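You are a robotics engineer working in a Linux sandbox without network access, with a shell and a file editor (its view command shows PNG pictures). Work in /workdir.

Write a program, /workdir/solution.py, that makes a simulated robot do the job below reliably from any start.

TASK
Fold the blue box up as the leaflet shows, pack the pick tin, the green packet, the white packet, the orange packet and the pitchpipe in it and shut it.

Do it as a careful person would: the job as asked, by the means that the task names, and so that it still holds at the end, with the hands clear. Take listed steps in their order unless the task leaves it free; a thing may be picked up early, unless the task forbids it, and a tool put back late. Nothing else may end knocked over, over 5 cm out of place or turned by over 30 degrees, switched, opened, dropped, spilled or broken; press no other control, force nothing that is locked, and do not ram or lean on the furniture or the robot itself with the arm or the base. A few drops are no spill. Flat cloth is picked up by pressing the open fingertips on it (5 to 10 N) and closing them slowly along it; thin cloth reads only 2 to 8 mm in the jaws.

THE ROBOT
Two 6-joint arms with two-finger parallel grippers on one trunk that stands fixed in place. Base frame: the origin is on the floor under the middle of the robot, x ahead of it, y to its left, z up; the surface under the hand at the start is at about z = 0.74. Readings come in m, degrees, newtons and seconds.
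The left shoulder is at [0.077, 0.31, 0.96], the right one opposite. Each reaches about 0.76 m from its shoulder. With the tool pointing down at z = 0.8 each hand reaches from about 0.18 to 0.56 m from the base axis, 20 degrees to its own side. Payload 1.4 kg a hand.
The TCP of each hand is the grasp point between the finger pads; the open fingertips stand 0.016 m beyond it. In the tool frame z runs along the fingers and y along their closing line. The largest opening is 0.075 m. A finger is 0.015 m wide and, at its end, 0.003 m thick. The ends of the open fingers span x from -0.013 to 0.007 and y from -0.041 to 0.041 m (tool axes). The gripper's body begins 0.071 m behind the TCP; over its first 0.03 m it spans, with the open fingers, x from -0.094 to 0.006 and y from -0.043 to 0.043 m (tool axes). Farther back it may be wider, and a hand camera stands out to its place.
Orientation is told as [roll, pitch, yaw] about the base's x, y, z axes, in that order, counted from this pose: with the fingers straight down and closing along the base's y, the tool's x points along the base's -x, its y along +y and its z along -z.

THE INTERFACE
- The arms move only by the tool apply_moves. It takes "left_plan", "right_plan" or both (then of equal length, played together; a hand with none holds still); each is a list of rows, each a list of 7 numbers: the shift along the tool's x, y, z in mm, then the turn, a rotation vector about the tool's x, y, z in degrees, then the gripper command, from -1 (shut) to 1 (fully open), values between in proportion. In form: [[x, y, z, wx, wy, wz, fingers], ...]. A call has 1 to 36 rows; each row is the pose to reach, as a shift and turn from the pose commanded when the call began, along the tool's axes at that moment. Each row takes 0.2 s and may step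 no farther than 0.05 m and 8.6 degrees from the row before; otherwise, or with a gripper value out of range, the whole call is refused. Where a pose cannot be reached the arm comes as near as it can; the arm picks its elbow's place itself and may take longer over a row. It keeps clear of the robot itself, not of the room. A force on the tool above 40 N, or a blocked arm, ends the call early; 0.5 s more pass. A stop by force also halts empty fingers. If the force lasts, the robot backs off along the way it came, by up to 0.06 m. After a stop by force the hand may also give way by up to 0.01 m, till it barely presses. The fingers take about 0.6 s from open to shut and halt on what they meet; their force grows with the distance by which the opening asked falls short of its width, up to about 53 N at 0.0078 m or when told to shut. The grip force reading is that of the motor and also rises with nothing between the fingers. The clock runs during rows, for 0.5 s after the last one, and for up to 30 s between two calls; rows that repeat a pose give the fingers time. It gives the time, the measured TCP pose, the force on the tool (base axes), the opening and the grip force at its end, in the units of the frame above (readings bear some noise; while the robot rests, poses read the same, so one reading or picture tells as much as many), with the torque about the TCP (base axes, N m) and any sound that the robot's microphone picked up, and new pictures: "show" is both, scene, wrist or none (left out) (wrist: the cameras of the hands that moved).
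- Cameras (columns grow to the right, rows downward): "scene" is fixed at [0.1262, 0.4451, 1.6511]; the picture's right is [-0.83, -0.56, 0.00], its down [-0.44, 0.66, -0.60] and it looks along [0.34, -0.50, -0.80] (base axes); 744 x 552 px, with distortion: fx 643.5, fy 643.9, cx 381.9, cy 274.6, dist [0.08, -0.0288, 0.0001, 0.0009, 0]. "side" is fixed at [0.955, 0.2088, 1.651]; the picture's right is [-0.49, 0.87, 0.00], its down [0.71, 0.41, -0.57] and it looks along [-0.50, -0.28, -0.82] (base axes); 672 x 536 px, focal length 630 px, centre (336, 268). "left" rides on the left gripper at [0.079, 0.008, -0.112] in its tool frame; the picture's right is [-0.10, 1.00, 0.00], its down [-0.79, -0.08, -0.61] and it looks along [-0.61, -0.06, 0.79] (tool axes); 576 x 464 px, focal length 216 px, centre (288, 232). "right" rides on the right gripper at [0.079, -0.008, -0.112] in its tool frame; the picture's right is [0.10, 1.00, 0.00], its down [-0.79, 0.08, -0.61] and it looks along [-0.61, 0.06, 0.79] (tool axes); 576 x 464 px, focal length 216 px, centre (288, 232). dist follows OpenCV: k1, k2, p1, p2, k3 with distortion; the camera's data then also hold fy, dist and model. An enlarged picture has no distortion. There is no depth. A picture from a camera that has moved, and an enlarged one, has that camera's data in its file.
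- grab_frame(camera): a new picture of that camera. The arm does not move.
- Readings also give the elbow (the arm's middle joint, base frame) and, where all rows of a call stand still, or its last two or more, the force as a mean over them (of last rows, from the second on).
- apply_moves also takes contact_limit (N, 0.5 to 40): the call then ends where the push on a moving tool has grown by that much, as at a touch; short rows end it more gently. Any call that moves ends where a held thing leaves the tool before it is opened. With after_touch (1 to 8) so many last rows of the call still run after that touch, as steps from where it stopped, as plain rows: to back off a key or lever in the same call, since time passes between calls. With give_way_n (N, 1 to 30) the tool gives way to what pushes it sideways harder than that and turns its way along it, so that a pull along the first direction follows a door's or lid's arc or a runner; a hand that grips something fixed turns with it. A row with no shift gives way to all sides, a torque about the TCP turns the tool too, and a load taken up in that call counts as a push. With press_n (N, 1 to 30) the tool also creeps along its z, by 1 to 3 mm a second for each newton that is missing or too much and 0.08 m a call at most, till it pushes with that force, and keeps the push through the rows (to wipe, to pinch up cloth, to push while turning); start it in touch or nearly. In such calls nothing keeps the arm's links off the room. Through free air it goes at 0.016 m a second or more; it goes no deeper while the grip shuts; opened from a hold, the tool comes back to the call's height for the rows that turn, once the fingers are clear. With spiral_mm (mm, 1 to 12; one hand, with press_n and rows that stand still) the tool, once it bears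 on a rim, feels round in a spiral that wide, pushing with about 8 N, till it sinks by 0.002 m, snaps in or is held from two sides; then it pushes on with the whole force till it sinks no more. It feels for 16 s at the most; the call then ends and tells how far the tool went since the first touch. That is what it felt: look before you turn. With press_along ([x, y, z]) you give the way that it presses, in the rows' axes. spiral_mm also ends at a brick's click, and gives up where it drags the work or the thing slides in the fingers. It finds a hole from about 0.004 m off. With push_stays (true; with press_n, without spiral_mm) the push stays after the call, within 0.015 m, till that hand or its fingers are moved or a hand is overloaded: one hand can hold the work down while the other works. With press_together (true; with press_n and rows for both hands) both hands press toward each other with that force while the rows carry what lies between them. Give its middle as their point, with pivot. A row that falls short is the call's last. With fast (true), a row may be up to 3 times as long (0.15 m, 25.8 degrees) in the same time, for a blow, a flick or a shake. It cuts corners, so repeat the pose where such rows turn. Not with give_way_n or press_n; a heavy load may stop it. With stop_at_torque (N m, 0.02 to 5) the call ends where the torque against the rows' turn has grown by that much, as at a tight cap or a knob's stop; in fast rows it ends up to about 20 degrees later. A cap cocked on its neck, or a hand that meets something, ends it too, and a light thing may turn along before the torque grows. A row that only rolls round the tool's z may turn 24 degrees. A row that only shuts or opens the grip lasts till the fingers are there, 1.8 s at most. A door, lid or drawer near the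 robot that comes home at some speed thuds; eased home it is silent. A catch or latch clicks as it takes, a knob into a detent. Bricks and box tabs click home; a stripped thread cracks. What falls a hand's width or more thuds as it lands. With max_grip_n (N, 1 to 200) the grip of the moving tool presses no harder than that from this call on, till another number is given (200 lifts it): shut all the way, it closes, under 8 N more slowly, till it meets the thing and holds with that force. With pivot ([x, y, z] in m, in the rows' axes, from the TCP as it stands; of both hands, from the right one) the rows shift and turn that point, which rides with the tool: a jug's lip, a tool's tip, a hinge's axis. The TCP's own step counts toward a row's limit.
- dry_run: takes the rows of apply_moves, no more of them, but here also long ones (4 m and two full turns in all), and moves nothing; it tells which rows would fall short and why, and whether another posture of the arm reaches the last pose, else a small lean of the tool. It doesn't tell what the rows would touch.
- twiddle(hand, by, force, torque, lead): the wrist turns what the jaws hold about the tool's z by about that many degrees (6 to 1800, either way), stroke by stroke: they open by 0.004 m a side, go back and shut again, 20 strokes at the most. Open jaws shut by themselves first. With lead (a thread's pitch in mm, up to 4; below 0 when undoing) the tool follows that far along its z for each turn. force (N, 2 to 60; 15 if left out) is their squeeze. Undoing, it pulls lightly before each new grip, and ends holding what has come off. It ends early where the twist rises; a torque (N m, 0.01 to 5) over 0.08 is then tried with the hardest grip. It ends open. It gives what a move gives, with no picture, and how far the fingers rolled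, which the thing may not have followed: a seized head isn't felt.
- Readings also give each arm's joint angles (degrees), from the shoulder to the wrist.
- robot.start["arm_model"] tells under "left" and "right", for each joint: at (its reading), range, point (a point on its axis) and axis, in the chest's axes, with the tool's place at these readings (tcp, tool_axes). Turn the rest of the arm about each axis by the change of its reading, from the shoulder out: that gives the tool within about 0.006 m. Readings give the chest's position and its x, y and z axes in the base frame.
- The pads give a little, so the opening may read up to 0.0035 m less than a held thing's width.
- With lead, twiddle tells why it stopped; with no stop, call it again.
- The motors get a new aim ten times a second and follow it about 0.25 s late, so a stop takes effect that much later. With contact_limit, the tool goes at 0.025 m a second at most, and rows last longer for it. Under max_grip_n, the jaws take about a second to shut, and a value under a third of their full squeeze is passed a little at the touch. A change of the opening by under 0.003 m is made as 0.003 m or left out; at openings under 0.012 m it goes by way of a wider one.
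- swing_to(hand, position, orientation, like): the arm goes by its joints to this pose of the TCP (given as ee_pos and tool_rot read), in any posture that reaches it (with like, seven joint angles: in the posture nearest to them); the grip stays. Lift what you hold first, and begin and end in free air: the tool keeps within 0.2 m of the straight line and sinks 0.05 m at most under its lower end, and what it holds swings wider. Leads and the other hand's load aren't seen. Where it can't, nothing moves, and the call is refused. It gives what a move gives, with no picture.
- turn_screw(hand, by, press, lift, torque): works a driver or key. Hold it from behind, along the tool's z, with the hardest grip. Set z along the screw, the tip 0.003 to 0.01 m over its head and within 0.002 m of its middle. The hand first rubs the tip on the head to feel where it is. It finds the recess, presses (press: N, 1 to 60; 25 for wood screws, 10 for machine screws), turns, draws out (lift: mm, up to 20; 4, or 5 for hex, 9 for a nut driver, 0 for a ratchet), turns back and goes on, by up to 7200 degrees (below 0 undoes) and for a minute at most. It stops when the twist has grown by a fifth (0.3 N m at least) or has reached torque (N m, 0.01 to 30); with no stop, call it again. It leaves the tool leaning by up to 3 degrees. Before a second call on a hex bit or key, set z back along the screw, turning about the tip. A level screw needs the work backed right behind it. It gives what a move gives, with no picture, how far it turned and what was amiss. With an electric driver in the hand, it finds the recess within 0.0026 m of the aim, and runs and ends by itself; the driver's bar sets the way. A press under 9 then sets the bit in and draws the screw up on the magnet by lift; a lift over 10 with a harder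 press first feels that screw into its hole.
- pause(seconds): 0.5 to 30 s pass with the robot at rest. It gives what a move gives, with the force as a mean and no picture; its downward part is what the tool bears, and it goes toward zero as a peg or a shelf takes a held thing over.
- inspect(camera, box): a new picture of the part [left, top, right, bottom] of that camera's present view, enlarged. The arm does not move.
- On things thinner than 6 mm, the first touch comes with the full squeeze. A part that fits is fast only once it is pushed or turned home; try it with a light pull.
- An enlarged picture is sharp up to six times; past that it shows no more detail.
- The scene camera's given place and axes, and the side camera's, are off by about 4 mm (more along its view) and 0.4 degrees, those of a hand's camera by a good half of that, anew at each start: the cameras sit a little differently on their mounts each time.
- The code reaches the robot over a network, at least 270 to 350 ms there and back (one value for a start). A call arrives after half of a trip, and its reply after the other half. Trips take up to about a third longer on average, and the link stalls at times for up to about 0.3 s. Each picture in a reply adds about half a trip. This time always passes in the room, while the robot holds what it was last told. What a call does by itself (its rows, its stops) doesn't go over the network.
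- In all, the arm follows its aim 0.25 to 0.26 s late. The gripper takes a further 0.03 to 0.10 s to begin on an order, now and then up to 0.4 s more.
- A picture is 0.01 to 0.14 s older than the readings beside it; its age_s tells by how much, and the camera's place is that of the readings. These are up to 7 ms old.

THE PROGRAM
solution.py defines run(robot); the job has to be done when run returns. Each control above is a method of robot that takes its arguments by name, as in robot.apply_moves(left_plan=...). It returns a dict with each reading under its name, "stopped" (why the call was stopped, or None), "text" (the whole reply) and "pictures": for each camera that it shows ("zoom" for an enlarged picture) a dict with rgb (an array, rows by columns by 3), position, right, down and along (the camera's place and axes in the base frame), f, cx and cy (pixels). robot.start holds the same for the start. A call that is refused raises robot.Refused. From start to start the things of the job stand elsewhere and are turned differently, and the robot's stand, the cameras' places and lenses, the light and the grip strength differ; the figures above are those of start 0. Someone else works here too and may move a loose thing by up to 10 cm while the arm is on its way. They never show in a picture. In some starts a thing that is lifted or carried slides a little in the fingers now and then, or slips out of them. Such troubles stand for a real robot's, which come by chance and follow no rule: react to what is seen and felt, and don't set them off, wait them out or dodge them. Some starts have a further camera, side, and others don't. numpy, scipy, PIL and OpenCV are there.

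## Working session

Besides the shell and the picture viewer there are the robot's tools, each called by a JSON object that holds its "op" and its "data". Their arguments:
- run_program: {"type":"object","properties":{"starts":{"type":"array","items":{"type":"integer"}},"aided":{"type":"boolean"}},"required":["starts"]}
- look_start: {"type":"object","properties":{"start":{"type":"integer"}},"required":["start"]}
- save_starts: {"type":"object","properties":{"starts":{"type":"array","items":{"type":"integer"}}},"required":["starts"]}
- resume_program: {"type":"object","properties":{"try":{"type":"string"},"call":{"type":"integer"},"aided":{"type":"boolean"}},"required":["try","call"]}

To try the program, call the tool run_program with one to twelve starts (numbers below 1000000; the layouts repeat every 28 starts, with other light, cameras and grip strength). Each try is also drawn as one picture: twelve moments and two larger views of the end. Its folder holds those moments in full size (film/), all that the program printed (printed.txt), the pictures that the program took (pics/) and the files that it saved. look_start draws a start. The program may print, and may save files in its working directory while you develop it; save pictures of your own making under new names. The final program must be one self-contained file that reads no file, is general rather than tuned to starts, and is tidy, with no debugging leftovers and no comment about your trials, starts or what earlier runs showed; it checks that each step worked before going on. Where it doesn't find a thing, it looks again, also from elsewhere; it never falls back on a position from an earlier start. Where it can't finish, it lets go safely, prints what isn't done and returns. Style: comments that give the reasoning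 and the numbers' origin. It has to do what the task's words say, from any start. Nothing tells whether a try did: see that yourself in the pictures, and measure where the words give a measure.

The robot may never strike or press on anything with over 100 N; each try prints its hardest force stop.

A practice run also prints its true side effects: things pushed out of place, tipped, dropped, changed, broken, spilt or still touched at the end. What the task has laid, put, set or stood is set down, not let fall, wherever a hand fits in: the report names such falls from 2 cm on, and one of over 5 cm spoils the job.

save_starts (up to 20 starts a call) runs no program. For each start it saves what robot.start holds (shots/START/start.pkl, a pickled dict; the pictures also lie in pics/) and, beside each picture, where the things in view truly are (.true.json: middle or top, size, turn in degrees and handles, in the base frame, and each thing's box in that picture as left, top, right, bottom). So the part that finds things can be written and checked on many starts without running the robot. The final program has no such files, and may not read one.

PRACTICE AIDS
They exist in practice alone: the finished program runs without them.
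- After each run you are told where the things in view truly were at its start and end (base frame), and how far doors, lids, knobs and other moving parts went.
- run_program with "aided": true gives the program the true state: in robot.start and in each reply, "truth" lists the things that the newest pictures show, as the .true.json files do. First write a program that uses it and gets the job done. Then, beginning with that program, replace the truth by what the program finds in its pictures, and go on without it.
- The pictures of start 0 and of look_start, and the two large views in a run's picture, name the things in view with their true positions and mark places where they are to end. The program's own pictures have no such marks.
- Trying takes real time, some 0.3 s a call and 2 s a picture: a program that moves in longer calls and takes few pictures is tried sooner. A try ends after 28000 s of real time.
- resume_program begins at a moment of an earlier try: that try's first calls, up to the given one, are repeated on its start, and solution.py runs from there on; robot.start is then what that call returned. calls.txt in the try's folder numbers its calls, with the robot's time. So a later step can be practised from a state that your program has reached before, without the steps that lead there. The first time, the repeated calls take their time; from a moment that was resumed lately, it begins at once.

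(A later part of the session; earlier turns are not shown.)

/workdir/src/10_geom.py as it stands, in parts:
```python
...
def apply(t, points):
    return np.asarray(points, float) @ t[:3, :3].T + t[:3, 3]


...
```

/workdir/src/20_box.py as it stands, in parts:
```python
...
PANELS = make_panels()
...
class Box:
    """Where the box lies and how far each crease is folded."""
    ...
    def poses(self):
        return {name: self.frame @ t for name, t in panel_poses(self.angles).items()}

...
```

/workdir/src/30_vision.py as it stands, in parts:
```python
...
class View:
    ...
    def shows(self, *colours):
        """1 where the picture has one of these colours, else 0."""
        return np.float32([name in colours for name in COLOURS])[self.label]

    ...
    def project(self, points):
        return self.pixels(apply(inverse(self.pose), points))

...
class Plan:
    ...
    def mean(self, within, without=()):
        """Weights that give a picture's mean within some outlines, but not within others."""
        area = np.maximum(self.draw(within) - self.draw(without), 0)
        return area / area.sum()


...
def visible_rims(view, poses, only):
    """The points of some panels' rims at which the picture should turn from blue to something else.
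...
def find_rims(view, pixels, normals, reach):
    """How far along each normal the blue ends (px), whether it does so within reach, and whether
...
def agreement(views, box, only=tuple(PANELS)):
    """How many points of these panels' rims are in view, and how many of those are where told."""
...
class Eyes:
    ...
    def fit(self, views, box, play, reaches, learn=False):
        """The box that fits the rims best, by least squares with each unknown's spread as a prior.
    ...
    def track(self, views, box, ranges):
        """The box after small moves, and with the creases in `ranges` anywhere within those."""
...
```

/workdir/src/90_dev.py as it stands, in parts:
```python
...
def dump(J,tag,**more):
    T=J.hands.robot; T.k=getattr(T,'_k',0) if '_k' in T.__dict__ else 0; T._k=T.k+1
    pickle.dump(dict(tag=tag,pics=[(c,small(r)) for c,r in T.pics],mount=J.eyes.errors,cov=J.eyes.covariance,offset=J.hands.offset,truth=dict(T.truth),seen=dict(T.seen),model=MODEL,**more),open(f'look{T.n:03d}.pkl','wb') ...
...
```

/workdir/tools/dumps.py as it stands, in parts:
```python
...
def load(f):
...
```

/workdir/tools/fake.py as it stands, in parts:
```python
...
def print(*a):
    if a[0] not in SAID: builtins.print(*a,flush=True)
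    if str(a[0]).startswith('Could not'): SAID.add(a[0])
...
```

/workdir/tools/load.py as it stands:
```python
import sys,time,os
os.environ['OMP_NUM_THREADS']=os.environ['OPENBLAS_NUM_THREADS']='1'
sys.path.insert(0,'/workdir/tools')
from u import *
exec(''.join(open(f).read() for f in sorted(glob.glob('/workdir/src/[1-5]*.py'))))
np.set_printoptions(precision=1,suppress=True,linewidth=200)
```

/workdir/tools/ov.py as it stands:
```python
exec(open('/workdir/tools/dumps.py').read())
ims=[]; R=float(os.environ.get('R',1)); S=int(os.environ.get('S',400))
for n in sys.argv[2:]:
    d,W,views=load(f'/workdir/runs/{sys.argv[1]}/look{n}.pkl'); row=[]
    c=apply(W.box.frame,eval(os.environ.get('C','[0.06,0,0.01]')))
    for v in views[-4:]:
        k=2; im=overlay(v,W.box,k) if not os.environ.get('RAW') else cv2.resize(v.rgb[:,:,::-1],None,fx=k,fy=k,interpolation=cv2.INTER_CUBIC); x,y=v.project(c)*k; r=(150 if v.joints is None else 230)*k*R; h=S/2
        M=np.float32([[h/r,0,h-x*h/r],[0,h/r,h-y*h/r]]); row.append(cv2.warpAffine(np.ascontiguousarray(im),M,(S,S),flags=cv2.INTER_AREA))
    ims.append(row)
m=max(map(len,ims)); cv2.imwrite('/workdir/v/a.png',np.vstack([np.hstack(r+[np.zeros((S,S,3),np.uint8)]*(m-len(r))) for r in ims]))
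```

View /workdir/v/a.png

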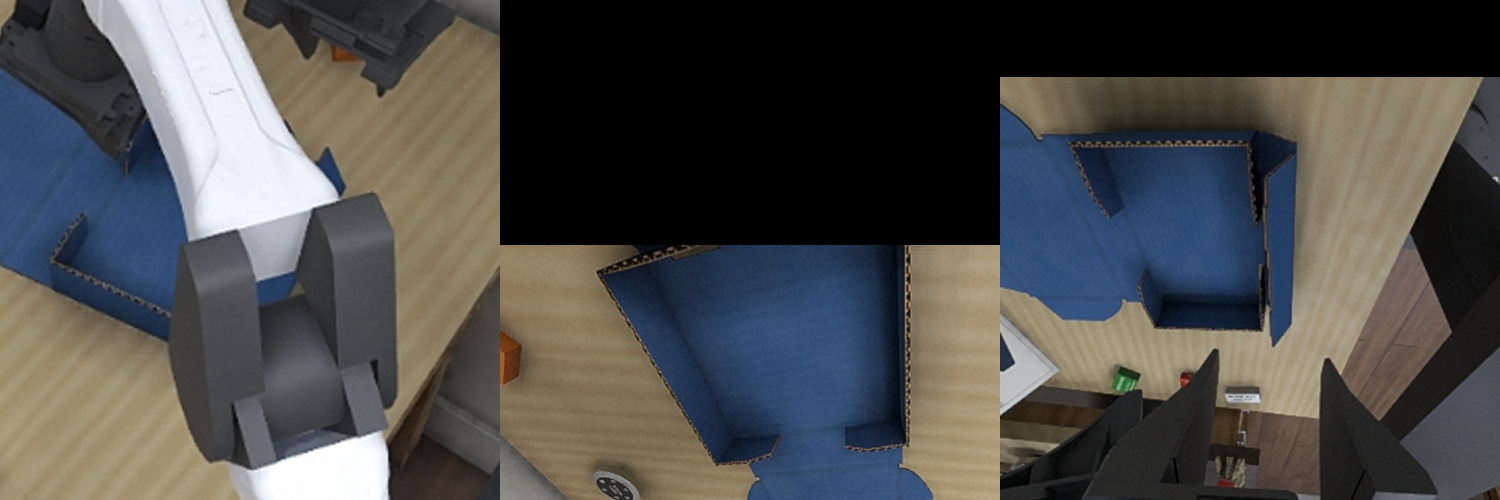

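```bash
cd /workdir; grep -a "LOOK" runs/085_start11/log.txt | tail -9 | cut -c1-200; ls runs/085_start11/look*.pkl | tail -8; for n in 0 2 12 14 16; do grep -a "LOOK \(swing\|tuck\)" runs/085_start$n/log.txt | cut -c1-200; done; cat tools/dumps.py
```

```text
351 LOOK until:1140 2p 0.2s 440/340 e(1,-4)-1.0 s(-6,-4)-0
367 LOOK until:1140 2p 0.2s 368/271 e(1,-4)-0.8 s(-7,-6)1
383 LOOK until:1140 2p 0.2s 379/270 e(1,-4)-0.9 s(-7,-7)1
387 LOOK swing_lid:1936 3p 0.3s 644/550 e(1,-4)-1.2 s(-7,-7)1
400 LOOK swing_lid:1943 9p 49.0s FAILED e(1,-3)-1.2 s(-7,-7)1 back:90(12) lid:55(57) flap:58(64)
406 LOOK until:1140 3p 8.1s 709/533 e(1,-3)-1.1 s(-7,-7)1 back:45(12) lid:31(57) flap:55(52)
410 LOOK swing_lid:1936 3p 0.2s 718/525 e(3,-3)-1.3 s(-8,-7)1 back:45(12)
420 LOOK swing_lid:1943 6p 25.0s 484/316 e(2,-4)-1.6 s(-8,-7)2 top:99(91) back:87(12) lid:91(61) flap:66(62)
433 LOOK until:1140 9p 50.6s FAILED e(34,4)-0.6 s(-8,-7)2 top:99(91) back:88(12) lid:92(82) flap:88(53)
runs/085_start11/look381.pkl
runs/085_start11/look383.pkl
runs/085_start11/look387.pkl
runs/085_start11/look400.pkl
runs/085_start11/look406.pkl
runs/085_start11/look410.pkl
runs/085_start11/look420.pkl
runs/085_start11/look433.pkl
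306 LOOK swing_lid:1936 3p 0.3s 647/597 e(-1,-1)-0.0 s(-3,0)0
313 LOOK swing_lid:1943 3p 1.3s 500/379 e(0,-2)0.8 s(-5,2)0 back:91(8) lid:57(57) flap:39(72)
321 LOOK tuck_flap:1971 3p 0.4s 282/246 e(-1,-1)1.0 s(-3,-1)2 lid:67(69) flap:109(100)
443 LOOK swing_lid:1936 3p 0.3s 672/575 e(-4,2)-1.8 s(-1,-8)1 inner:95(86)
450 LOOK swing_lid:1943 3p 1.4s 478/373 e(-3,1)-1.6 s(-3,-7)1 inner:95(86) back:89(15) lid:58(56) flap:48(72) lfe:99(90)
458 LOOK tuck_flap:1971 3p 0.4s 356/256 e(-3,1)-1.3 s(-0,-9)2 inner:94(86) lid:69(69) flap:104(96) lfe:99(90)
550 LOOK swing_lid:1936 4p 0.4s 867/777 e(26,2)1.2 s(-5,2)1
558 LOOK swing_lid:1943 4p 1.7s 690/552 e(27,2)1.6 s(-8,2)0 back:90(10) lid:60(59) flap:71(71) lfe:98(90)
567 LOOK tuck_flap:1971 4p 0.6s 390/338 e(27,2)1.0 s(-6,0)2 lid:67(68) flap:114(108) lfe:98(90)
450 LOOK swing_lid:1936 4p 0.4s 921/845 e(-1,3)1.0 s(-1,-5)1
458 LOOK swing_lid:1943 4p 10.7s 971/881 e(0,2)0.4 s(-4,-3)2 back:14(14) lid:1(0) flap:54(55)
470 LOOK swing_lid:1936 4p 0.4s 949/875 e(0,3)0.3 s(-4,-3)2 inner:96(90)
478 LOOK swing_lid:1943 4p 1.7s 680/555 e(0,4)1.2 s(-5,-2)2 inner:96(90) back:89(14) lid:58(59) flap:79(77)
487 LOOK tuck_flap:1971 4p 0.6s 414/306 e(0,4)1.3 s(-2,-4)4 lid:69(70) flap:110(104)
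421 LOOK swing_lid:1936 4p 0.3s 964/862 e(0,0)0.8 s(-3,-9)0
429 LOOK swing_lid:1943 4p 1.7s 685/537 e(1,-0)1.5 s(-4,-7)1 inner:96(88) back:84(10) lid:65(65) flap:66(67) rfe:98(90)
438 LOOK tuck_flap:1971 4p 0.6s 363/304 e(1,0)0.8 s(-4,-10)2 inner:94(88) lid:70(71) flap:112(105) rfe:97(90)
exec(open('/workdir/tools/load.py').read().replace('[1-5]','[1-6]'))
class Stub:
    def __init__(s,d):
        s.start={**d['pics'][0][1],**d['model']}; s.start['pictures']={c:0 for c in d['mount']}
def load(f):
    d=pickle.load(open(f,'rb')); R=Stub(d); W=Job(R); views=[]
    for k in W.eyes.errors: W.eyes.errors[k]+=d['offset'][k[0]] if isinstance(k,tuple) else d['mount'][k]
    if 'cov' in d: W.eyes.covariance=d['cov']
    for c,r in d['pics']:
        p=dict(r['pictures'][c]); p['rgb']=cv2.imdecode(p['rgb'],1); W.hands.reply=r
        R.grab_frame=lambda camera:{'pictures':{c:p}}
        v=W.eyes.view(c); v.rgb=p['rgb']; views.append(v)
    W.box=Box(*d['result']); W.table=d.get('table')
    return d,W,views
def overlay(v,box,k=1,colour=(255,255,0)):
    im=cv2.resize(v.rgb,None,fx=k,fy=k,interpolation=cv2.INTER_CUBIC)
    for o in box.outlines():
        pts=np.vstack([np.linspace(a,b,8) for a,b in zip(o,np.roll(o,-1,0))]); loc=apply(inverse(v.pose),pts); uv=((v.pixels(loc)+.5)*k-.5)
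        for i in range(len(uv)-1):
            if loc[i,2]>.02 and loc[i+1,2]>.02: cv2.line(im,tuple(np.int32(uv[i]*16)),tuple(np.int32(uv[i+1]*16)),colour,1,cv2.LINE_AA,4)
    return im[:,:,::-1].copy()
```

```bash
cd /workdir; cat src/30_vision.py
```

```text
# --------------------------------------------------------------------------- pictures

# Hues as (log(red / green), log(blue / green)), counted from that of the table's wood in the same
# picture, which takes out each camera's cast. They are medians over many pictures.
WOOD = (0.14, -0.29)
HUES = {'wood': (0, 0), 'planks': (0.13, 0.19), 'grey': (-0.125, 0.26), 'blue': (-0.53, 0.65),
        'red': (0.75, 0.17), 'green': (-0.58, -0.19), 'orange': (0.48, -0.57)}
GREYS = ('grey', 'white', 'black')
COLOURS = [*HUES, 'white', 'black']


class View:
    """A picture with its camera. `pose` has the picture's right, down and along as its axes."""

    def __init__(self, picture, camera):
        self.camera = camera
        axes = np.array([picture['right'], picture['down'], picture['along']]).T
        self.pose = pose(picture['position'], Rotation.from_matrix(axes).as_matrix())
        self.seat, self.joints = self.pose, None  # for a hand's camera: on the tool, and the arm's
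        self.focal = np.array([picture['f'], picture.get('fy', picture['f'])])
        # The given centre counts from the picture's corner, array indices from a pixel's middle.
        self.centre = np.array([picture['cx'], picture['cy']]) - 0.5
        self.dist = np.array(picture.get('dist', np.zeros(5)), float)

        smooth = cv2.GaussianBlur(np.asarray(picture['rgb'], np.float32), (0, 0), 0.7)
        self.blueness = smooth[..., 2] - smooth[..., 0]
        logs = np.log(smooth + 4)
        hue, light = logs[..., [0, 2]] - logs[..., [1]], logs[..., 1]
        woody = np.all(np.abs(hue - WOOD) < (0.13, 0.14), -1) & (light > 3.5)
        enough = woody.mean() > 0.01
        hue -= np.median(hue[woody], 0) if enough else WOOD
        light = light - (np.median(light[woody]) if enough else 4.9)
        self.label = np.uint8(np.argmin([((hue - h) ** 2).sum(-1) for h in np.float32(list(HUES.values()))], 0))
        grey = self.label == COLOURS.index('grey')
        self.label[grey & (light > -0.25)] = COLOURS.index('white')
        self.label[grey & (light < -0.35)] = COLOURS.index('black')
        # The arms are grey, black and white; thin grey lines are only blue and wood blurred.
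        square = np.ones((5, 5), np.uint8)
        self.hidden = cv2.dilate(cv2.morphologyEx(np.uint8(grey) * 255, cv2.MORPH_OPEN, square), square)

    def shows(self, *colours):
        """1 where the picture has one of these colours, else 0."""
        return np.float32([name in colours for name in COLOURS])[self.label]

    def pixels(self, local):
        """Pixels of points given in the camera's own frame."""
        xy = local[..., :2] / np.maximum(local[..., 2:], 1e-3)
        if self.dist.any():
            k1, k2, p1, p2, k3 = self.dist
            x, y = xy[..., 0], xy[..., 1]
            r = np.minimum(x * x + y * y, 1.5)
            s = 1 + r * (k1 + r * (k2 + r * k3))
            xy = np.stack([x * s + 2 * p1 * x * y + p2 * (r + 2 * x * x),
                           y * s + p1 * (r + 2 * y * y) + 2 * p2 * x * y], -1)
        return xy * self.focal + self.centre

    def project(self, points):
        return self.pixels(apply(inverse(self.pose), points))

    def rays(self, pixels):
        """Directions, in the camera's own frame, of the rays through these pixels."""
        xy = (pixels - self.centre) / self.focal
        ones = np.ones(xy.shape[:-1] + (1,))
        for _ in range(4 if self.dist.any() else 0):
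            xy = xy + (pixels - self.pixels(np.concatenate([xy, ones], -1))) / self.focal
        return np.concatenate([xy, ones], -1)

    def shadow(self, points, level):
        """Where these points seem to lie on a level."""
        eye = self.pose[:3, 3]
        return eye + (points - eye) * (eye[2] - level) / np.maximum(eye[2] - points[:, 2:], 0.01)

    def within(self, pixels, margin):
        size = np.array(self.label.shape[::-1])
        return np.all((pixels > margin) & (pixels < size - 1 - margin), -1)


def sample(image, pixels):
    """Interpolated values at an array of pixels (rows x columns x 2); 0 outside the picture."""
    pixels = np.clip(pixels, -1e4, 1e4).astype(np.float32)
    return cv2.remap(image, pixels[..., 0], pixels[..., 1], cv2.INTER_LINEAR)


# --------------------------------------------------------------------------- seen from above

class Plan:
    """A square grid on a level, in which pictures and outlines are compared as seen from above."""

    def __init__(self, middle, half, cell, level=TABLE):
        self.middle, self.cell, self.half = np.array(middle[:2]), cell, round(half / cell)
        self.level = level

    def points(self):
        steps = np.arange(-self.half, self.half + 1) * self.cell
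        x, y = np.meshgrid(steps + self.middle[0], steps + self.middle[1])
        return np.stack([x, y, np.full_like(x, self.level)], -1)

    def picture(self, view, image):
        return sample(image, view.project(self.points))

    def draw(self, outlines):
        canvas = np.zeros((2 * self.half + 1,) * 2, np.uint8)
        for outline in outlines:
            corners = ((outline[:, :2] - self.middle) / self.cell + self.half) * 16
            cv2.fillPoly(canvas, [np.round(corners).astype(np.int32)], 255, cv2.LINE_AA, 4)
        return canvas.astype(np.float32) / 255

    def mean(self, within, without=()):
        """Weights that give a picture's mean within some outlines, but not within others."""
        area = np.maximum(self.draw(within) - self.draw(without), 0)
        return area / area.sum()


def match(views, image, stencil, size, middle, span, cell, yaws, level=TABLE):
    """The frame, within `span` of `middle`, at which a shape of this size fits the views best.

    Also gives its score in each view. The scores are cubed before they are summed, so that
    views in which something stands in the way count for little."""
    small, shifts = Plan(middle, size, cell, level), Plan(middle, span, cell, level)
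    large = Plan(middle, (small.half + shifts.half) * cell, cell, level)
    maps = [(view, large.picture(view, image(view))) for view in views]
    best = -1.0, 0.0, on_table(*middle[:2])
    for yaw in yaws:
        frame = on_table(*middle[:2], yaw)
        scores = np.array([cv2.matchTemplate(seen, stencil(small, view, frame), cv2.TM_CCORR)
                           for view, seen in maps])
        total = (np.maximum(scores, 0) ** 3).sum(0)
        at = np.unravel_index(total.argmax(), total.shape)
        if total[at] > best[0]:
            best = total[at], scores[:, at[0], at[1]], on_table(*shifts.points[at][:2], yaw)
    return best[2], best[1]


def find_table(views):
    """The frame at the table's front right corner: wood within its two edges, none outside."""
    def stencil(plan, view, frame):
        def bands(near, far):
            return [apply(frame, rectangle(near, far, near, 0.62)),
                    apply(frame, rectangle(near, 0.48, near, far))]
        return plan.mean(bands(0, 0.04)) - plan.mean(bands(-0.04, 0.04), bands(0, 0.04))

    def image(view):  # the blank may overhang the edge, so blue tells nothing
        return view.shows('wood') + 0.5 * view.shows('blue')

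    frame, _ = match(views, image, stencil, 0.66, (0.45, -0.35), 0.4, 0.01, range(-60, 61, 3))
    yaws = heading(frame) + np.arange(-3, 3.1, 0.5)
    return match(views, image, stencil, 0.66, frame[:3, 3], 0.03, 0.003, yaws)[0]


def find_box(views, box, span, turn):
    """The box, folded as it is, moved to where its outline covers most blue and least else."""
    def stencil(plan, view, frame):
        return plan.mean([view.shadow(o, TABLE) for o in Box(frame, box.angles).outlines()])

    def image(view):  # an arm may hide part of it, so grey tells nothing
        return 2 * view.shows('blue') + view.shows(*GREYS) - 1

    yaws = heading(box.frame) + np.arange(-turn, turn + 0.1, 3)
    frame, _ = match(views, image, stencil, 0.33, box.frame[:3, 3], span, 0.006, yaws)
    yaws = heading(frame) + np.arange(-3, 3.1, 1)
    return Box(match(views, image, stencil, 0.33, frame[:3, 3], 0.015, 0.003, yaws)[0], box.angles)


def fit_thing(views, thing, middle, span, yaws):
    """The frame, at the height of `middle`, at which a thing's top has its colour and what is
    around it has not; and its score in each view. Its sides may be in the shade and don't count."""
    base, top = middle[2], middle[2] + (thing.size[2] - thing.bevel) * MM

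    def stencil(plan, view, frame):
        def outline(margin, *heights):
            foot = apply(frame, thing.footprint(margin))[:, :2]
            corners = np.vstack([np.insert(foot, 2, z, axis=1) for z in heights])
            return [cv2.convexHull(np.float32(view.shadow(corners, top)[:, :2]))[:, 0]]
        return plan.mean(outline(0, top)) - plan.mean(outline(6, base, top), outline(0, base, top))

    def image(view):  # the print is grey, or blurs into other hues, so it is closed over
        square = np.ones((5, 5) if view.joints is None else (9, 9))
        return np.maximum(view.shows(*GREYS), cv2.morphologyEx(view.shows(thing.colour), cv2.MORPH_CLOSE, square))

    frame, scores = match(views, image, stencil, 0.07, middle, span, 0.002, [0] if thing.round else yaws, top)
    frame[2, 3] = base
    return frame, scores


def find_thing(views, thing, middle, span, ground, close):
    """A thing's frame, or None. `ground` tells the height at which it would lie at some points (nan
    where it can't). With `close`, only what a hand's camera shows counts as found."""
    plan = Plan(middle, span, 0.004, TABLE + 0.012)
    spot = Plan(middle, 0.055, 0.004)
    ring = np.linalg.norm(spot.points[..., :2] - spot.middle, axis=-1)
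    core, around = ring < 0.015, (ring > 0.038) & (ring < 0.052)
    weights = np.float32(core / core.sum() - around / around.sum())
    scores = np.array([cv2.filter2D(plan.picture(view, view.shows(thing.colour)), -1, weights)
                       for view in views])
    heights = ground(plan.points)
    total = (np.maximum(scores - 0.15, 0) ** 2).sum(0) * np.isfinite(heights)
    found = []
    for _ in range(3):
        at = np.unravel_index(total.argmax(), total.shape)
        if total[at] < 0.05:
            break
        best = [views[i] for i in np.argsort(-scores[:, at[0], at[1]])[:4]]
        frame, fits = fit_thing(best, thing, [*plan.points[at][:2], heights[at]], 0.02, range(0, 180, 6))
        score = max(fit * (view.joints is not None or not close) for view, fit in zip(best, fits))
        if score > 0.55:  # a thing in full view scores 0.8 to 0.95, a corner of an arm under 0.5
            found.append((score ** 3 * total[at], frame))
        total[np.linalg.norm(plan.points - plan.points[at], axis=-1) < 0.04] = 0
    return max(found, key=lambda pair: pair[0])[1] if found else None


# --------------------------------------------------------------------------- the box's rims

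def first_hit(to_camera, rays):
    """The index of the panel whose face each ray meets first (-1: none)."""
    depth, index = np.full(len(rays), np.inf), np.full(len(rays), -1)
    for i, (name, t) in enumerate(to_camera.items()):
        eye, d, outline = inverse(t)[:3, 3], rays @ t[:3, :3], PANELS[name].outline
        along = ((CARD * MM if eye[2] > 0 else 0.0) - eye[2]) / (d[:, 2] + 1e-12)
        xy = eye[:2] + along[:, None] * d[:, :2]
        hit = (along > 0) & (along < depth) & np.all((xy > outline.min(0)) & (xy < outline.max(0)), 1)
        if hit.any():
            hit[hit] = inside(outline, xy[hit])
        if name == 'floor':
            hit &= ~(inside(SLOTS[0], xy) | inside(SLOTS[1], xy))
        depth[hit], index[hit] = along[hit], i
    return index


def visible_rims(view, poses, only):
    """The points of some panels' rims at which the picture should turn from blue to something else.

    Gives each one's panel, its place in the camera's frame, its pixel and the outward direction."""
    to_camera = {name: inverse(view.pose) @ t for name, t in poses.items()}
    parts = []
    for name in only:
        t, (rim, outward, cut) = to_camera[name], RIMS[name]
        up = np.array([0, 0, math.copysign(CARD / 2 * MM, inverse(t)[2, 3])])
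        local = apply(t, rim + up)
        at = view.pixels(local)
        tangent = outward[:, [1, 0, 2]] * [1, -1, 0]
        normal = unit((view.pixels(apply(t, rim + up + MM * tangent)) - at)[:, ::-1] * [1, -1] + 1e-9)
        out = ((view.pixels(apply(t, rim + up + MM * outward)) - at) * normal).sum(1)
        normal *= np.sign(out)[:, None]
        # A cut edge is brown: where it is 2 px wide it shows even in front of another panel.
        brown = cut & (((view.pixels(apply(t, rim - up)) - at) * normal).sum(1) > 2)
        keep = view.within(at, 4) & (local[:, 2] > 0.03) & (np.abs(out) > 0.12)
        index = np.full(len(rim), list(PANELS).index(name))
        parts.append([part[keep] for part in (index, local, at, normal, brown)])
    index, local, at, normal, brown = map(np.concatenate, zip(*parts))
    rays = view.rays(np.vstack([at + step * normal for step in (-1.2, 2, 4)]))
    own, near, far = first_hit(to_camera, rays).reshape(3, -1)
    keep = (own == index) & (brown | ((near < 0) & (far < 0)))
    return index[keep], local[keep], at[keep], normal[keep]


def find_rims(view, pixels, normals, reach):
    """How far along each normal the blue ends (px), whether it does so within reach, and whether
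    the place is in view at all."""
    if not len(pixels):
        return np.zeros(0), np.zeros(0, bool), np.zeros(0, bool)
    steps = np.arange(-reach - 2.5, reach + 2.51, 0.5)
    line = pixels[:, None] + steps[None, :, None] * normals[:, None]
    blue, hidden = sample(view.blueness, line), sample(view.hidden, line)
    offsets, before = steps[4:-4], blue[:, :-8]
    fall = blue[:, 2:-6] - blue[:, 6:-2]
    clear = np.maximum(hidden[:, 4:-4], hidden[:, 8:]) < 25
    good = (before > 15) & (fall > 0.35 * before) & clear
    good[:, 1:-1] &= (fall[:, 1:-1] >= fall[:, :-2]) & (fall[:, 1:-1] >= fall[:, 2:])
    good[:, [0, -1]] = False
    best = np.argmin(np.where(good, np.abs(offsets), 1e9), 1).clip(1, len(offsets) - 2)
    rows = np.arange(len(pixels))
    a, b, c = (fall[rows, best + k] for k in (-1, 0, 1))
    peak = np.clip(0.25 * (a - c) / np.minimum(a - 2 * b + c, -1e-6), -0.25, 0.25)
    return offsets[best] + peak, good[rows, best], clear[:, len(offsets) // 2]


def agreement(views, box, only=tuple(PANELS)):
    """How many points of these panels' rims are in view, and how many of those are where told."""
    poses, in_view, met = box.poses(), 0, 0
    for view in views:
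        _, _, pixels, normals = visible_rims(view, poses, only)
        _, found, clear = find_rims(view, pixels, normals, 1.5 if view.joints is None else 3)
        in_view, met = in_view + (found | clear).sum(), met + found.sum()
    return in_view, met


def creased(box, name, angle):
    """The box with one crease folded. The wall's top is too narrow to see, and goes with the inner wall."""
    return box.folded({name: angle, **({'top': 0.82 * angle} if name == 'inner' else {})})


def seek_creases(views, box, ranges):
    """Find one crease after the other within its range. Gives the merit of the result, the share
    of those panels' rims that it explains, and the box."""
    def merit(box, panels):
        in_view, met = agreement(views, box, panels)
        return met - 0.4 * in_view, met / max(in_view, 1)

    for name, (low, high) in ranges.items():
        # Steps that move the panel's far end by about 3 mm.
        far = max(np.abs((PANELS[n].outline - PANELS[name].point[:2]) @ PANELS[name].axis[[1, 0]]).max()
                  for n in carried_by(name))
        angles = np.arange(low, high + 0.1, max(1.5, 0.17 / far))
        merits = [merit(creased(box, name, angle), carried_by(name))[0] for angle in angles]
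        box = creased(box, name, angles[np.argmax(merits - 0.1 * np.abs(angles - box.angles.get(name, 0)))])
    return *merit(box, {n: 0 for name in ranges for n in carried_by(name)}), box


class Eyes:
    """Takes pictures, and fits the box to them, and with it the errors of cameras and joints."""

    def __init__(self, robot, hands):
        self.robot, self.hands = robot, hands
        self.fixed = [name for name in ('side', 'scene') if name in robot.start['pictures']]
        self.forget()

    def forget(self):
        """Start the errors (mm, degrees) anew, with the spreads that the robot's data sheet tells."""
        spreads = {name: (4, 4, 7, 0.5, 0.5, 0.5) for name in self.fixed}
        for hand in HANDS:
            spreads.update({hand: (2.5, 2.5, 4.5, 0.25, 0.25, 0.25), (hand, 'joints'): (2.5,) * 6})
        self.errors = {key: np.zeros(6) for key in spreads}
        self.covariance = np.diag(np.ravel(list(spreads.values())) ** 2)
        self.hands.offset = {hand: self.errors[hand, 'joints'] for hand in HANDS}

    def learn(self, change, covariance):
        for error, more in zip(self.errors.values(), change.reshape(-1, 6)):
            error += more
        # The arms sag differently in each posture, so their offsets never count as quite known.
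        drift = [0.1 if isinstance(key, tuple) else 0 for key in self.errors]
        self.covariance = covariance + np.diag(np.repeat(drift, 6) ** 2)

    def feel(self, hand, height):
        """Learn from shut fingers that rest at a known height. Pictures alone hardly tell a camera
        that sits too high on its hand from a hand that is too high."""
        tool, points, axes = self.hands.links(hand)
        tip = min(apply(tool @ TIP, rectangle(-6, 6, -2.5, 2.5) * MM), key=lambda corner: corner[2])
        rise = np.radians(np.cross(axes, tip - points)[:, 2]) / MM
        row = np.ravel([rise * (key == (hand, 'joints')) for key in self.errors])
        gain = self.covariance @ row / (row @ self.covariance @ row + 0.5)
        self.learn(gain * (height - tip[2]) / MM, self.covariance - np.outer(gain, row @ self.covariance))

    def views(self, hands):
        return [self.view(camera) for camera in (*self.fixed, *hands)]

    def view(self, camera):
        view = View(self.robot.grab_frame(camera=camera)['pictures'][camera], camera)
        if camera in HANDS:
            view.seat = inverse(read_pose(self.hands.reply, camera)) @ view.pose
            view.joints = self.hands.joints(camera)
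        self.place(view)
        return view

    def place(self, view, mount=0.0, offset=0.0):
        """Give a view its true pose. Returns its arm's joint axes as (points, directions)."""
        mount = self.errors[view.camera] + mount
        view.pose = view.seat @ pose(mount[:3] * MM, rot_vec(mount[3:]))
        if view.joints is None:
            return None
        q = view.joints + self.hands.offset[view.camera] + offset
        tool, *axes = self.hands.chain[view.camera].forward(q)
        view.pose = tool @ view.pose
        return axes

    def fit(self, views, box, play, reaches, learn=False):
        """The box that fits the rims best, by least squares with each unknown's spread as a prior.

        The unknowns, in mm and degrees: the box's place, its creases (`play` gives their spreads),
        a small error of each view's own and, to `learn` them, the cameras' mounts and the joints'
        offsets. The rims are sought anew for each of the `reaches` (mm)."""
        spread = {'box': [30, 30, 10], 'creases': [play.get(name, 1e-3) for name in PANELS]}
        for i, view in enumerate(views):
            spread[i] = np.repeat((0.4, 0.03) if view.joints is None else (0.8, 0.25), 3)
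        prior = np.diag(np.concatenate(list(spread.values())) ** -2.0)
        own = len(prior)
        if learn:
            prior = block_diag(prior, np.linalg.inv(self.covariance))
            spread.update(self.errors)
        ends = np.cumsum([0] + [len(s) for s in spread.values()])
        column = {key: slice(a, b) for key, a, b in zip(spread, ends, ends[1:])}
        x, information = np.zeros(len(prior)), prior
        hangs = np.array([[n in carried_by(crease) for crease in PANELS] for n in PANELS])

        def value(key):
            return x[column[key]] if key in column else 0.0

        def moved():
            dx, dy, turn = value('box')
            angles = {n: box.angles.get(n, 0.0) + d for n, d in zip(PANELS, value('creases'))}
            return Box(box.frame @ pose((dx * MM, dy * MM, 0), rot_z(turn)), angles)

        for reach in reaches:
            now, rows, misses, scales = moved(), [], [], []
            poses = now.poses()
            creases = ([apply(t, PANELS[n].point) for n, t in poses.items()],
                       [t[:3, :3] @ PANELS[n].axis for n, t in poses.items()])
            for i, view in enumerate(views):
                arm = self.place(view, value(i) + value(view.camera), value((view.camera, 'joints')))
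                index, local, pixels, normals = visible_rims(view, poses, PANELS)
                if len(index) < 10:
                    continue
                span = max(2, round(reach * MM * view.focal[0] / np.median(local[:, 2])))
                miss, found, _ = find_rims(view, pixels, normals, span)
                # How far a rim's image moves along its normal for each m that its point moves.
                across = normals * view.focal / local[:, 2:]
                pull = np.c_[across, -(across * local[:, :2]).sum(1) / local[:, 2]] @ view.pose[:3, :3].T
                moment = np.cross(apply(view.pose, local), pull)

                def by_turns(points, axes):
                    return np.radians(moment @ np.transpose(axes) + pull @ np.cross(points, axes).T)

                def by_motion(t):
                    return np.c_[pull @ t[:3, :3] * MM, by_turns([t[:3, 3]] * 3, t[:3, :3].T)]

                jac = np.zeros((len(index), len(x)))
                jac[:, column['box']] = by_motion(now.frame)[:, [0, 1, 5]]
                jac[:, column['creases']] = by_turns(*creases) * hangs[index]
                jac[:, column[i]] = -by_motion(view.pose)
                if learn:
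                    jac[:, column[view.camera]] = jac[:, column[i]]
                    if arm:
                        jac[:, column[view.camera, 'joints']] = -by_turns(*arm)
                rows.append(jac[found])
                misses.append(miss[found])
                scales.append(np.full(found.sum(), 0.3 + span / 4))
            if not rows:
                break
            jac, miss, scale = map(np.concatenate, (rows, misses, scales))
            step = np.zeros(len(x))
            for _ in range(4):
                # Neighbouring points share their errors, so each counts as if 2 px were its noise.
                weight = 0.25 / (1 + ((miss - jac @ step) / scale) ** 2)
                information = (jac.T * weight) @ jac + prior
                step = np.linalg.solve(information, jac.T @ (weight * miss) - prior @ x)
            x += step
        if learn:
            self.learn(x[own:], np.linalg.inv(information)[own:, own:])
        for i, view in enumerate(views):
            self.place(view, value(i))
        return moved()

    def track(self, views, box, ranges):
        """The box after small moves, and with the creases in `ranges` anywhere within those."""
        play = {name: 4 for name in PANELS if abs(box.angles.get(name, 0)) > 3}
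        box = self.fit(views, box, play, (10, 5))
        if ranges:
            found = [seek_creases(views, box, ranges)]
            if found[0][1] < 0.7:  # the first search took the last crease to be where it should
                name, (low, high) = list(ranges.items())[-1]
                found += [seek_creases(views, creased(box, name, a), ranges) for a in np.arange(low, high, 15)]
            box = max(found, key=lambda result: result[0])[2]
        return self.fit(views, box, {**play, **dict.fromkeys(ranges, 8)}, (5, 3, 2))
```

```bash
cd /workdir; R=0.9 S=560 C='[0.0,0,0.05]' python3 tools/ov.py 085_start11 400 420
```

```text
(no output)
```

View /workdir/v/a.png

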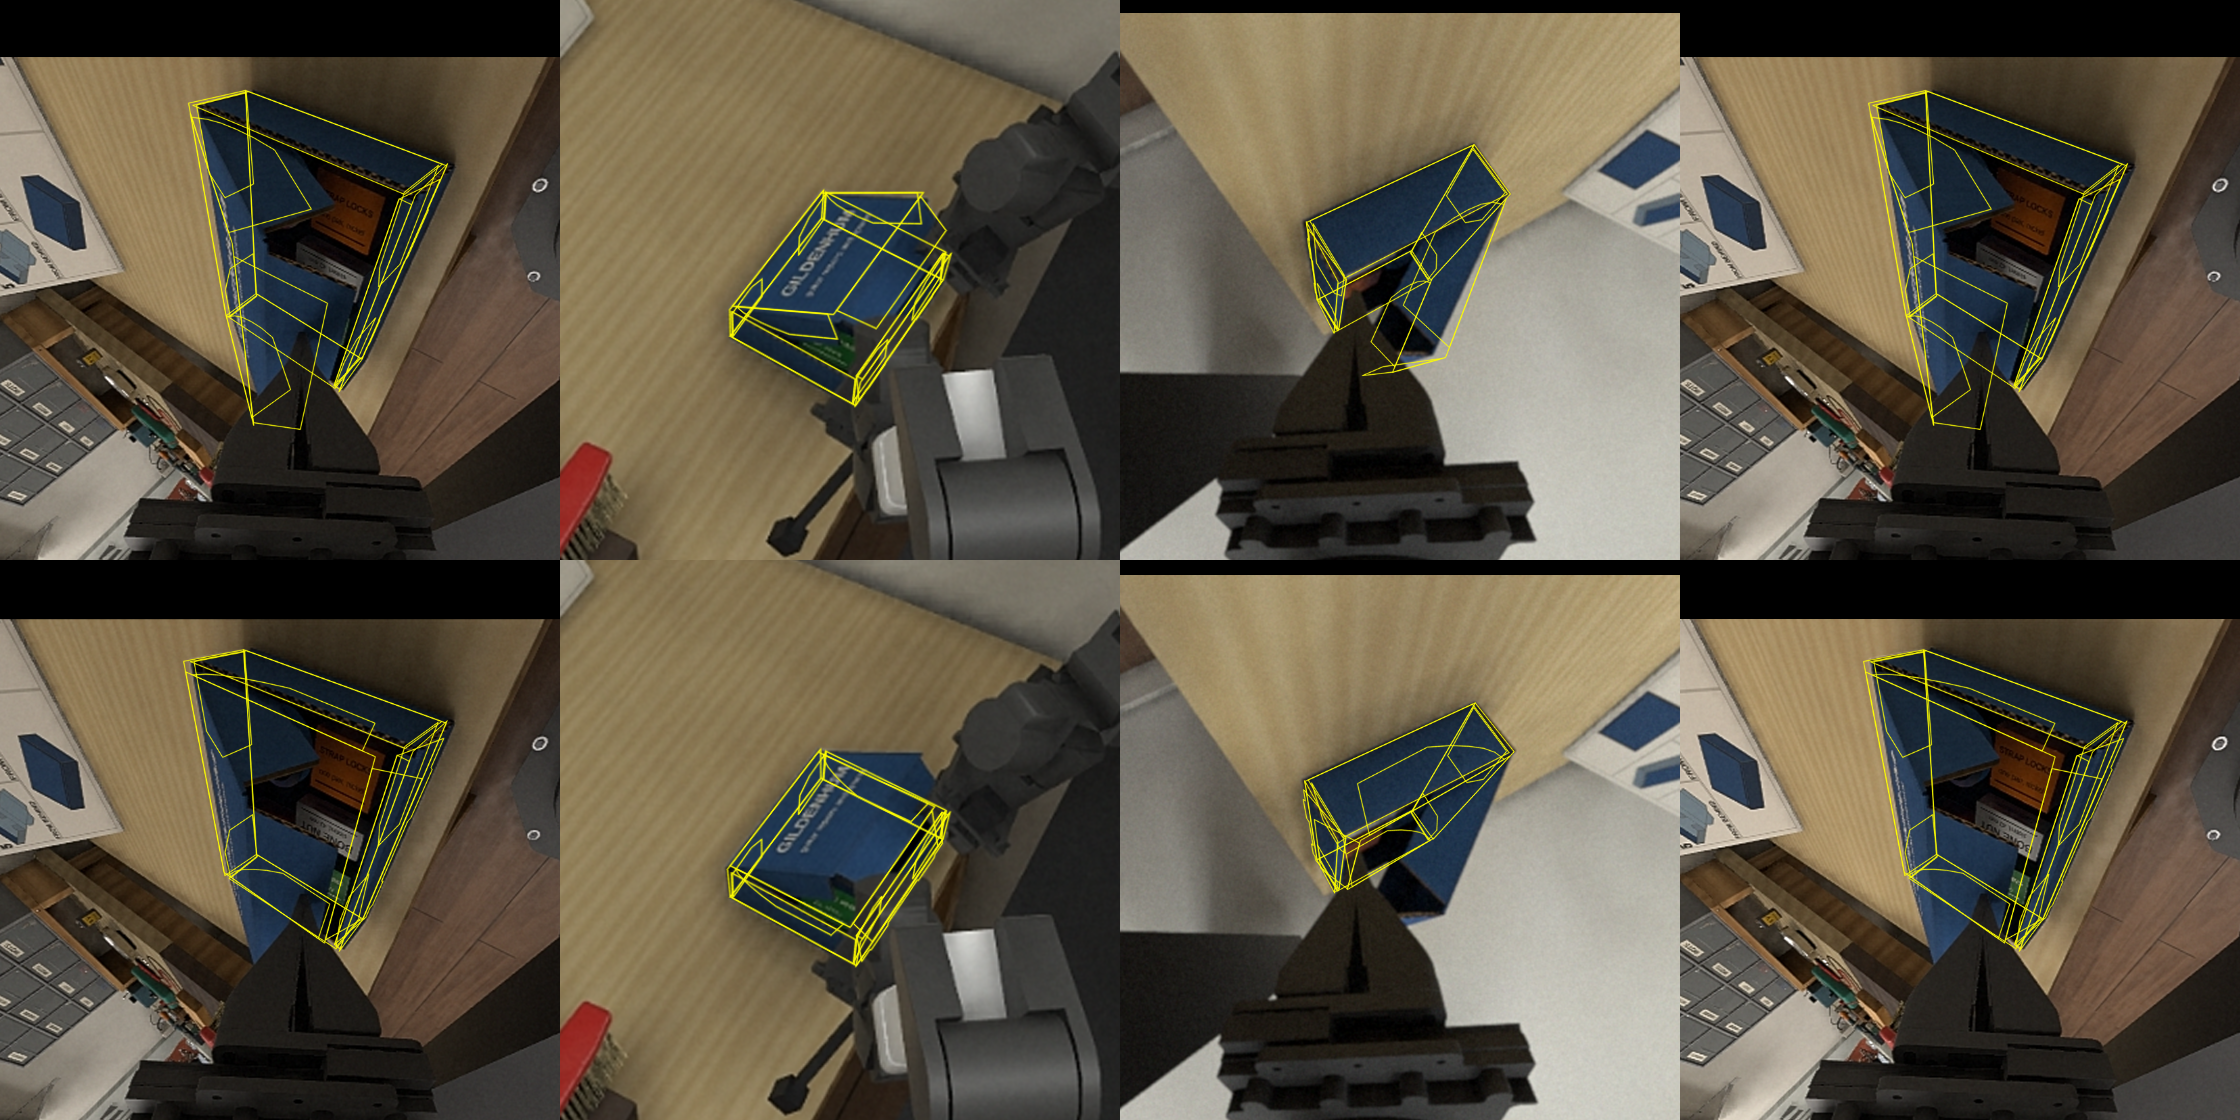

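```bash
cd /workdir; cat > tools/rims.py <<'E'
exec(open('/workdir/tools/dumps.py').read())
# rims.py run look [n views]: met (green) / unmet (red) rim points after tracking from the prior
d,W,views=load(f'/workdir/runs/{sys.argv[1]}/look{sys.argv[2]}.pkl'); views=views[:int(sys.argv[3])] if len(sys.argv)>3 else views
box=W.eyes.track(views,Box(*d['prior']),d['doubts']) if not os.environ.get('RES') else W.eyes.fit(views,W.box,{},(3,2)); print({k:round(box.angles[k]) for k in d['doubts']},agreement(views,box))
row=[];S=640;c=apply(box.frame,[0,0,.05])
for v in views:
    k=3; im=cv2.resize(v.rgb[:,:,::-1],None,fx=k,fy=k,interpolation=cv2.INTER_CUBIC); im=np.uint8(255*(im/255)**.6)
    idx,_,px,nm=visible_rims(v,box.poses(),PANELS); _,f,cl=find_rims(v,px,nm,1.5 if v.joints is None else 3); print(v.camera,(f|cl).sum(),f.sum(),np.median(v.blueness[v.shows('blue')>0]))
    for p,a,b in zip(px,f,cl): cv2.circle(im,tuple(np.int32((p+.5)*k)),3,(0,255,0) if a else (0,0,255) if b else (255,255,0),-1)
    x,y=v.project(c)*k; r=(90 if v.joints is None else 170)*k; h=S/2
    row.append(cv2.warpAffine(np.ascontiguousarray(im),np.float32([[h/r,0,h-x*h/r],[0,h/r,h-y*h/r]]),(S,S),flags=cv2.INTER_AREA))
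cv2.imwrite('/workdir/v/a.png',np.hstack(row))
E
python3 tools/rims.py 085_start11 400 3
```

```text
{'back': 93, 'flap': 74, 'lid': 90} (np.int64(509), np.int64(306))
scene 130 84 37.894688
left 169 95 39.071053
right 210 127 26.134033
```

View /workdir/v/a.png

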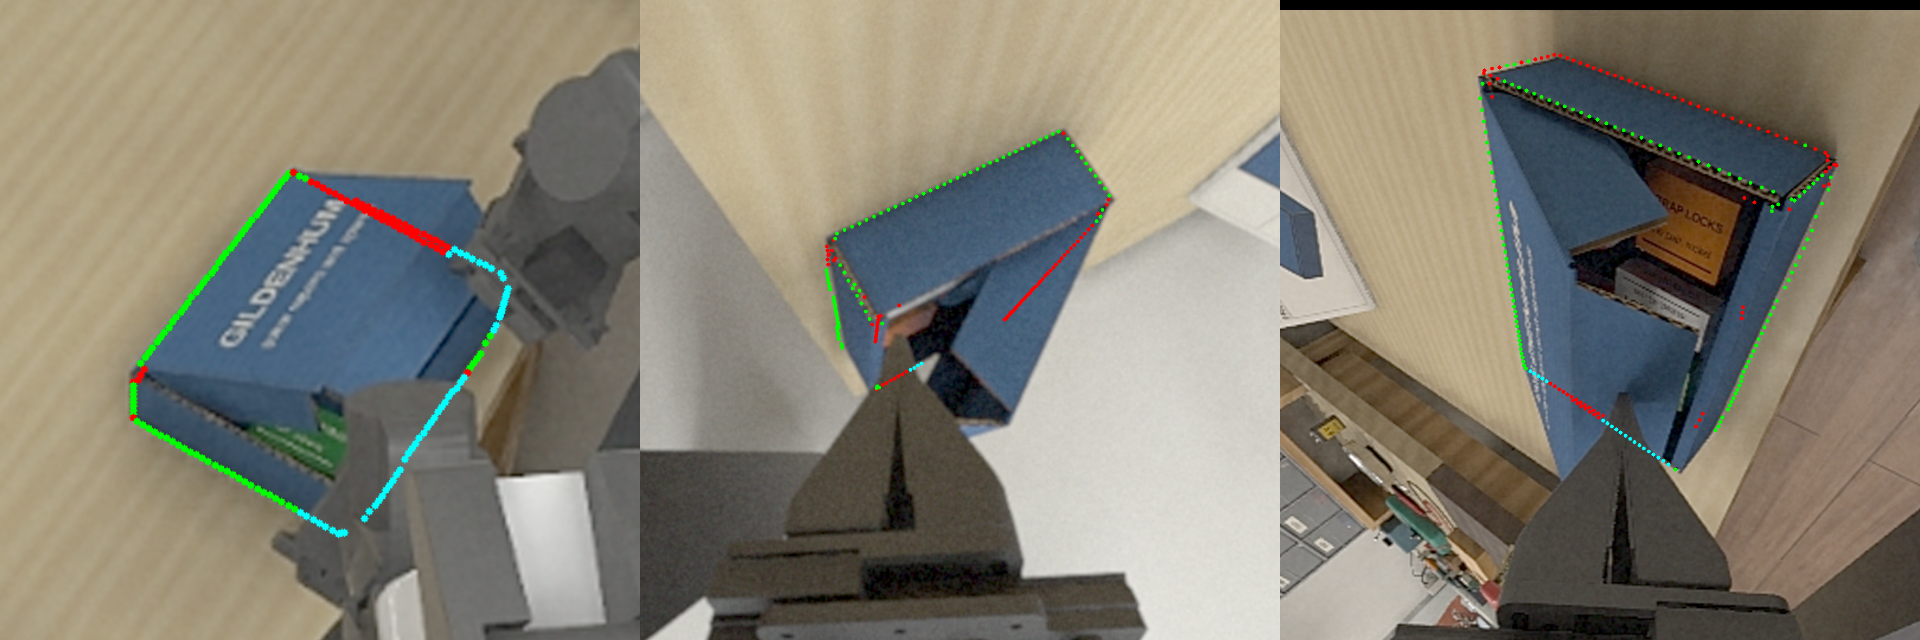

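```bash
cd /workdir; nproc; cat > tools/reg.py <<'E'
import os; os.environ['OMP_NUM_THREADS']=os.environ['OPENBLAS_NUM_THREADS']='1'
exec(open('/workdir/tools/dumps.py').read())
import glob,time,multiprocessing as mp
cv2.setNumThreads(1)
def one(f):
    try:
        d=pickle.load(open(f,'rb'))
        if 'prior' not in d or not d['doubts'] or not d['seen']: return None
        d,W,views=load(f); first=[]
        for v in views:
            if any(u.camera==v.camera for u in first): break
            first.append(v)
        if os.environ.get('NOSIDE'): first=[v for v in first if v.camera!='side']
        t=time.process_time(); box=W.eyes.track(first,Box(*d['prior']),d['doubts']); n,m=agreement(first,box)
        return f[14:-4],d['tag'],{k:(round(box.angles[k]),round(d['seen'].get(k,0))) for k in d['doubts']},m/max(n,1),time.process_time()-t
    except Exception as e: return None
fs=sorted(f for p in sys.argv[2:] for f in glob.glob(f'/workdir/runs/{p}/look*.pkl'))
with mp.Pool(int(os.environ.get('J',4))) as P: R=[r for r in P.map(one,fs,4) if r]
pickle.dump(R,open(f'/workdir/v/reg_{sys.argv[1]}.pkl','wb'))
print(len(R),'share pct',np.percentile([r[3] for r in R],[1,3,10,25,50]).round(2),'t',np.mean([r[4] for r in R]).round(2))
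for r in R:
    bad={k:v for k,v in r[2].items() if abs(v[0]-v[1])>9 and not (k=='back') and not (k=='inner' and v[1]>80)}
    if bad or r[3]<0.68: print(r[0],r[1].split(':')[0],f'{r[3]:.2f}',bad,f'{r[4]:.0f}s')
E
time python3 tools/reg.py old '08[0-5]_*'
```

```text
2
239 share pct [0.5 0.7 0.8 0.9 0.9] t 0.86
080_start4/look449 until 0.92 {'flap': (69, 87)} 1s
081_start12/look341 until 0.09 {'front': (100, 48), 'inner': (63, 33)} 7s
081_start12/look385 until 0.90 {'inner': (48, 61)} 1s
081_start12/look403 until 0.89 {'inner': (52, 65)} 1s
081_start12/look429 until 0.92 {'inner': (48, 65)} 1s
081_start3/look095 until 0.85 {'left back ear': (-1, -25)} 2s
081_start9/look273 until 0.91 {'inner': (76, 65)} 1s
085_start0/look313 swing_lid 0.76 {'flap': (39, 72)} 1s
085_start0/look330 until 0.92 {'flap': (69, 88)} 1s
085_start11/look400 swing_lid 0.60 {'flap': (74, 64), 'lid': (90, 57)} 9s
085_start11/look406 until 0.75 {'lid': (31, 57)} 9s
085_start11/look420 swing_lid 0.58 {'lid': (96, 61)} 9s
085_start11/look433 until 0.47 {'flap': (107, 53), 'lid': (57, 82)} 10s
085_start12/look577 until 0.94 {'flap': (67, 89)} 1s
085_start14/look497 until 0.93 {'flap': (68, 87)} 2s
085_start16/look448 until 0.90 {'flap': (69, 87)} 2s
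085_start2/look314 until 0.57 {} 0s
085_start2/look450 swing_lid 0.78 {'flap': (48, 72)} 1s
085_start2/look467 until 0.93 {'flap': (70, 86)} 1s
085_start5/look178 until 0.43 {'front': (84, 48)} 5s
085_start5/look207 until 0.82 {'left side': (81, 68)} 6s
085_start5/look223 until 0.96 {'inner': (36, 47)} 1s
085_start5/look239 until 0.91 {'inner': (36, 48)} 1s
real	1m56.779s
user	3m43.901s
sys	0m5.303s
```

```bash
cd /workdir; cp -r src old/src_085; python3 - <<'E'
import sys; sys.path.insert(0,'tools'); from sub import sub
sub('30_vision.py',[
("""        self.blueness = smooth[..., 2] - smooth[..., 0]
""",""),
("""        self.label = np.uint8(np.argmin(""","""        # Scaled to the wood's brightness and partly to that of the place, so that it holds in shade.
        self.blueness = (smooth[..., 2] - smooth[..., 0]) * np.exp(-logs[..., 1] + light * 0.0 + 0 * light) * 0 + (smooth[..., 2] - smooth[..., 0]) * np.exp(light - logs[..., 1] + 4.9)
        self.label = np.uint8(np.argmin("""),
])
E
python3 - <<'E'
exec(open('/workdir/tools/dumps.py').read())
import glob
for f in ['085_start0/look313','085_start2/look450','085_start11/look400','085_start12/look558','085_start5/look178','085_start8/look030','085_start14/look478','085_start16/look429']:
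    try: d,W,views=load(f'/workdir/runs/{f}.pkl')
    except Exception as e: continue
    o=f
    for v in views[:4]:
        b=v.shows('blue')>0; w=v.shows('wood')>0; x=np.float32(v.rgb); o+=f" | {v.camera[:2]} wood {np.median(x[w][:,1]):.0f} b-r {np.percentile((x[...,2]-x[...,0])[b],[10,50,90])} rgb {np.median(x[b],0)}"
    print(o.replace('. ',' ').replace('.]',']'))
E
```

```text
085_start0/look313 | sc wood 160 b-r [35 53 76] rgb [ 49  74 104] | le wood 156 b-r [24 43 50] rgb [39 59 82] | ri wood 115 b-r [24 38 57] rgb [30 48 70]
085_start2/look450 | sc wood 119 b-r [25 41 53] rgb [32 53 77] | le wood 126 b-r [21 43 51] rgb [26 44 69] | ri wood 82 b-r [21 34 48] rgb [24 39 58]
085_start11/look400 | sc wood 113 b-r [24 38 51] rgb [33 52 74] | le wood 133 b-r [24 39 47] rgb [29 48 69] | ri wood 76 b-r [17 26 40] rgb [22 35 49] | sc wood 112 b-r [24 38 51] rgb [32 52 74]
085_start12/look558 | si wood 139 b-r [28 55 62] rgb [37 62 93] | sc wood 121 b-r [26 42 56] rgb [36 56 81] | le wood 130 b-r [21 36 43] rgb [29 46 66] | ri wood 105 b-r [24 36 55] rgb [24 41 61]
085_start5/look178 | sc wood 130 b-r [39 63 71] rgb [ 48  75 112] | le wood 124 b-r [31 56 70] rgb [43 66 99] | ri wood 122 b-r [34 66 73] rgb [ 46  73 113]
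085_start14/look478 | si wood 115 b-r [28 49 59] rgb [31 54 84] | sc wood 122 b-r [34 53 66] rgb [31 56 88] | le wood 87 b-r [20 33 43] rgb [18 32 51] | ri wood 80 b-r [23 34 49] rgb [23 38 58]
085_start16/look429 | si wood 155 b-r [27 44 61] rgb [45 69 95] | sc wood 141 b-r [25 43 59] rgb [42 64 89] | le wood 130 b-r [20 36 43] rgb [30 47 65] | ri wood 107 b-r [20 33 51] rgb [30 46 65]
```

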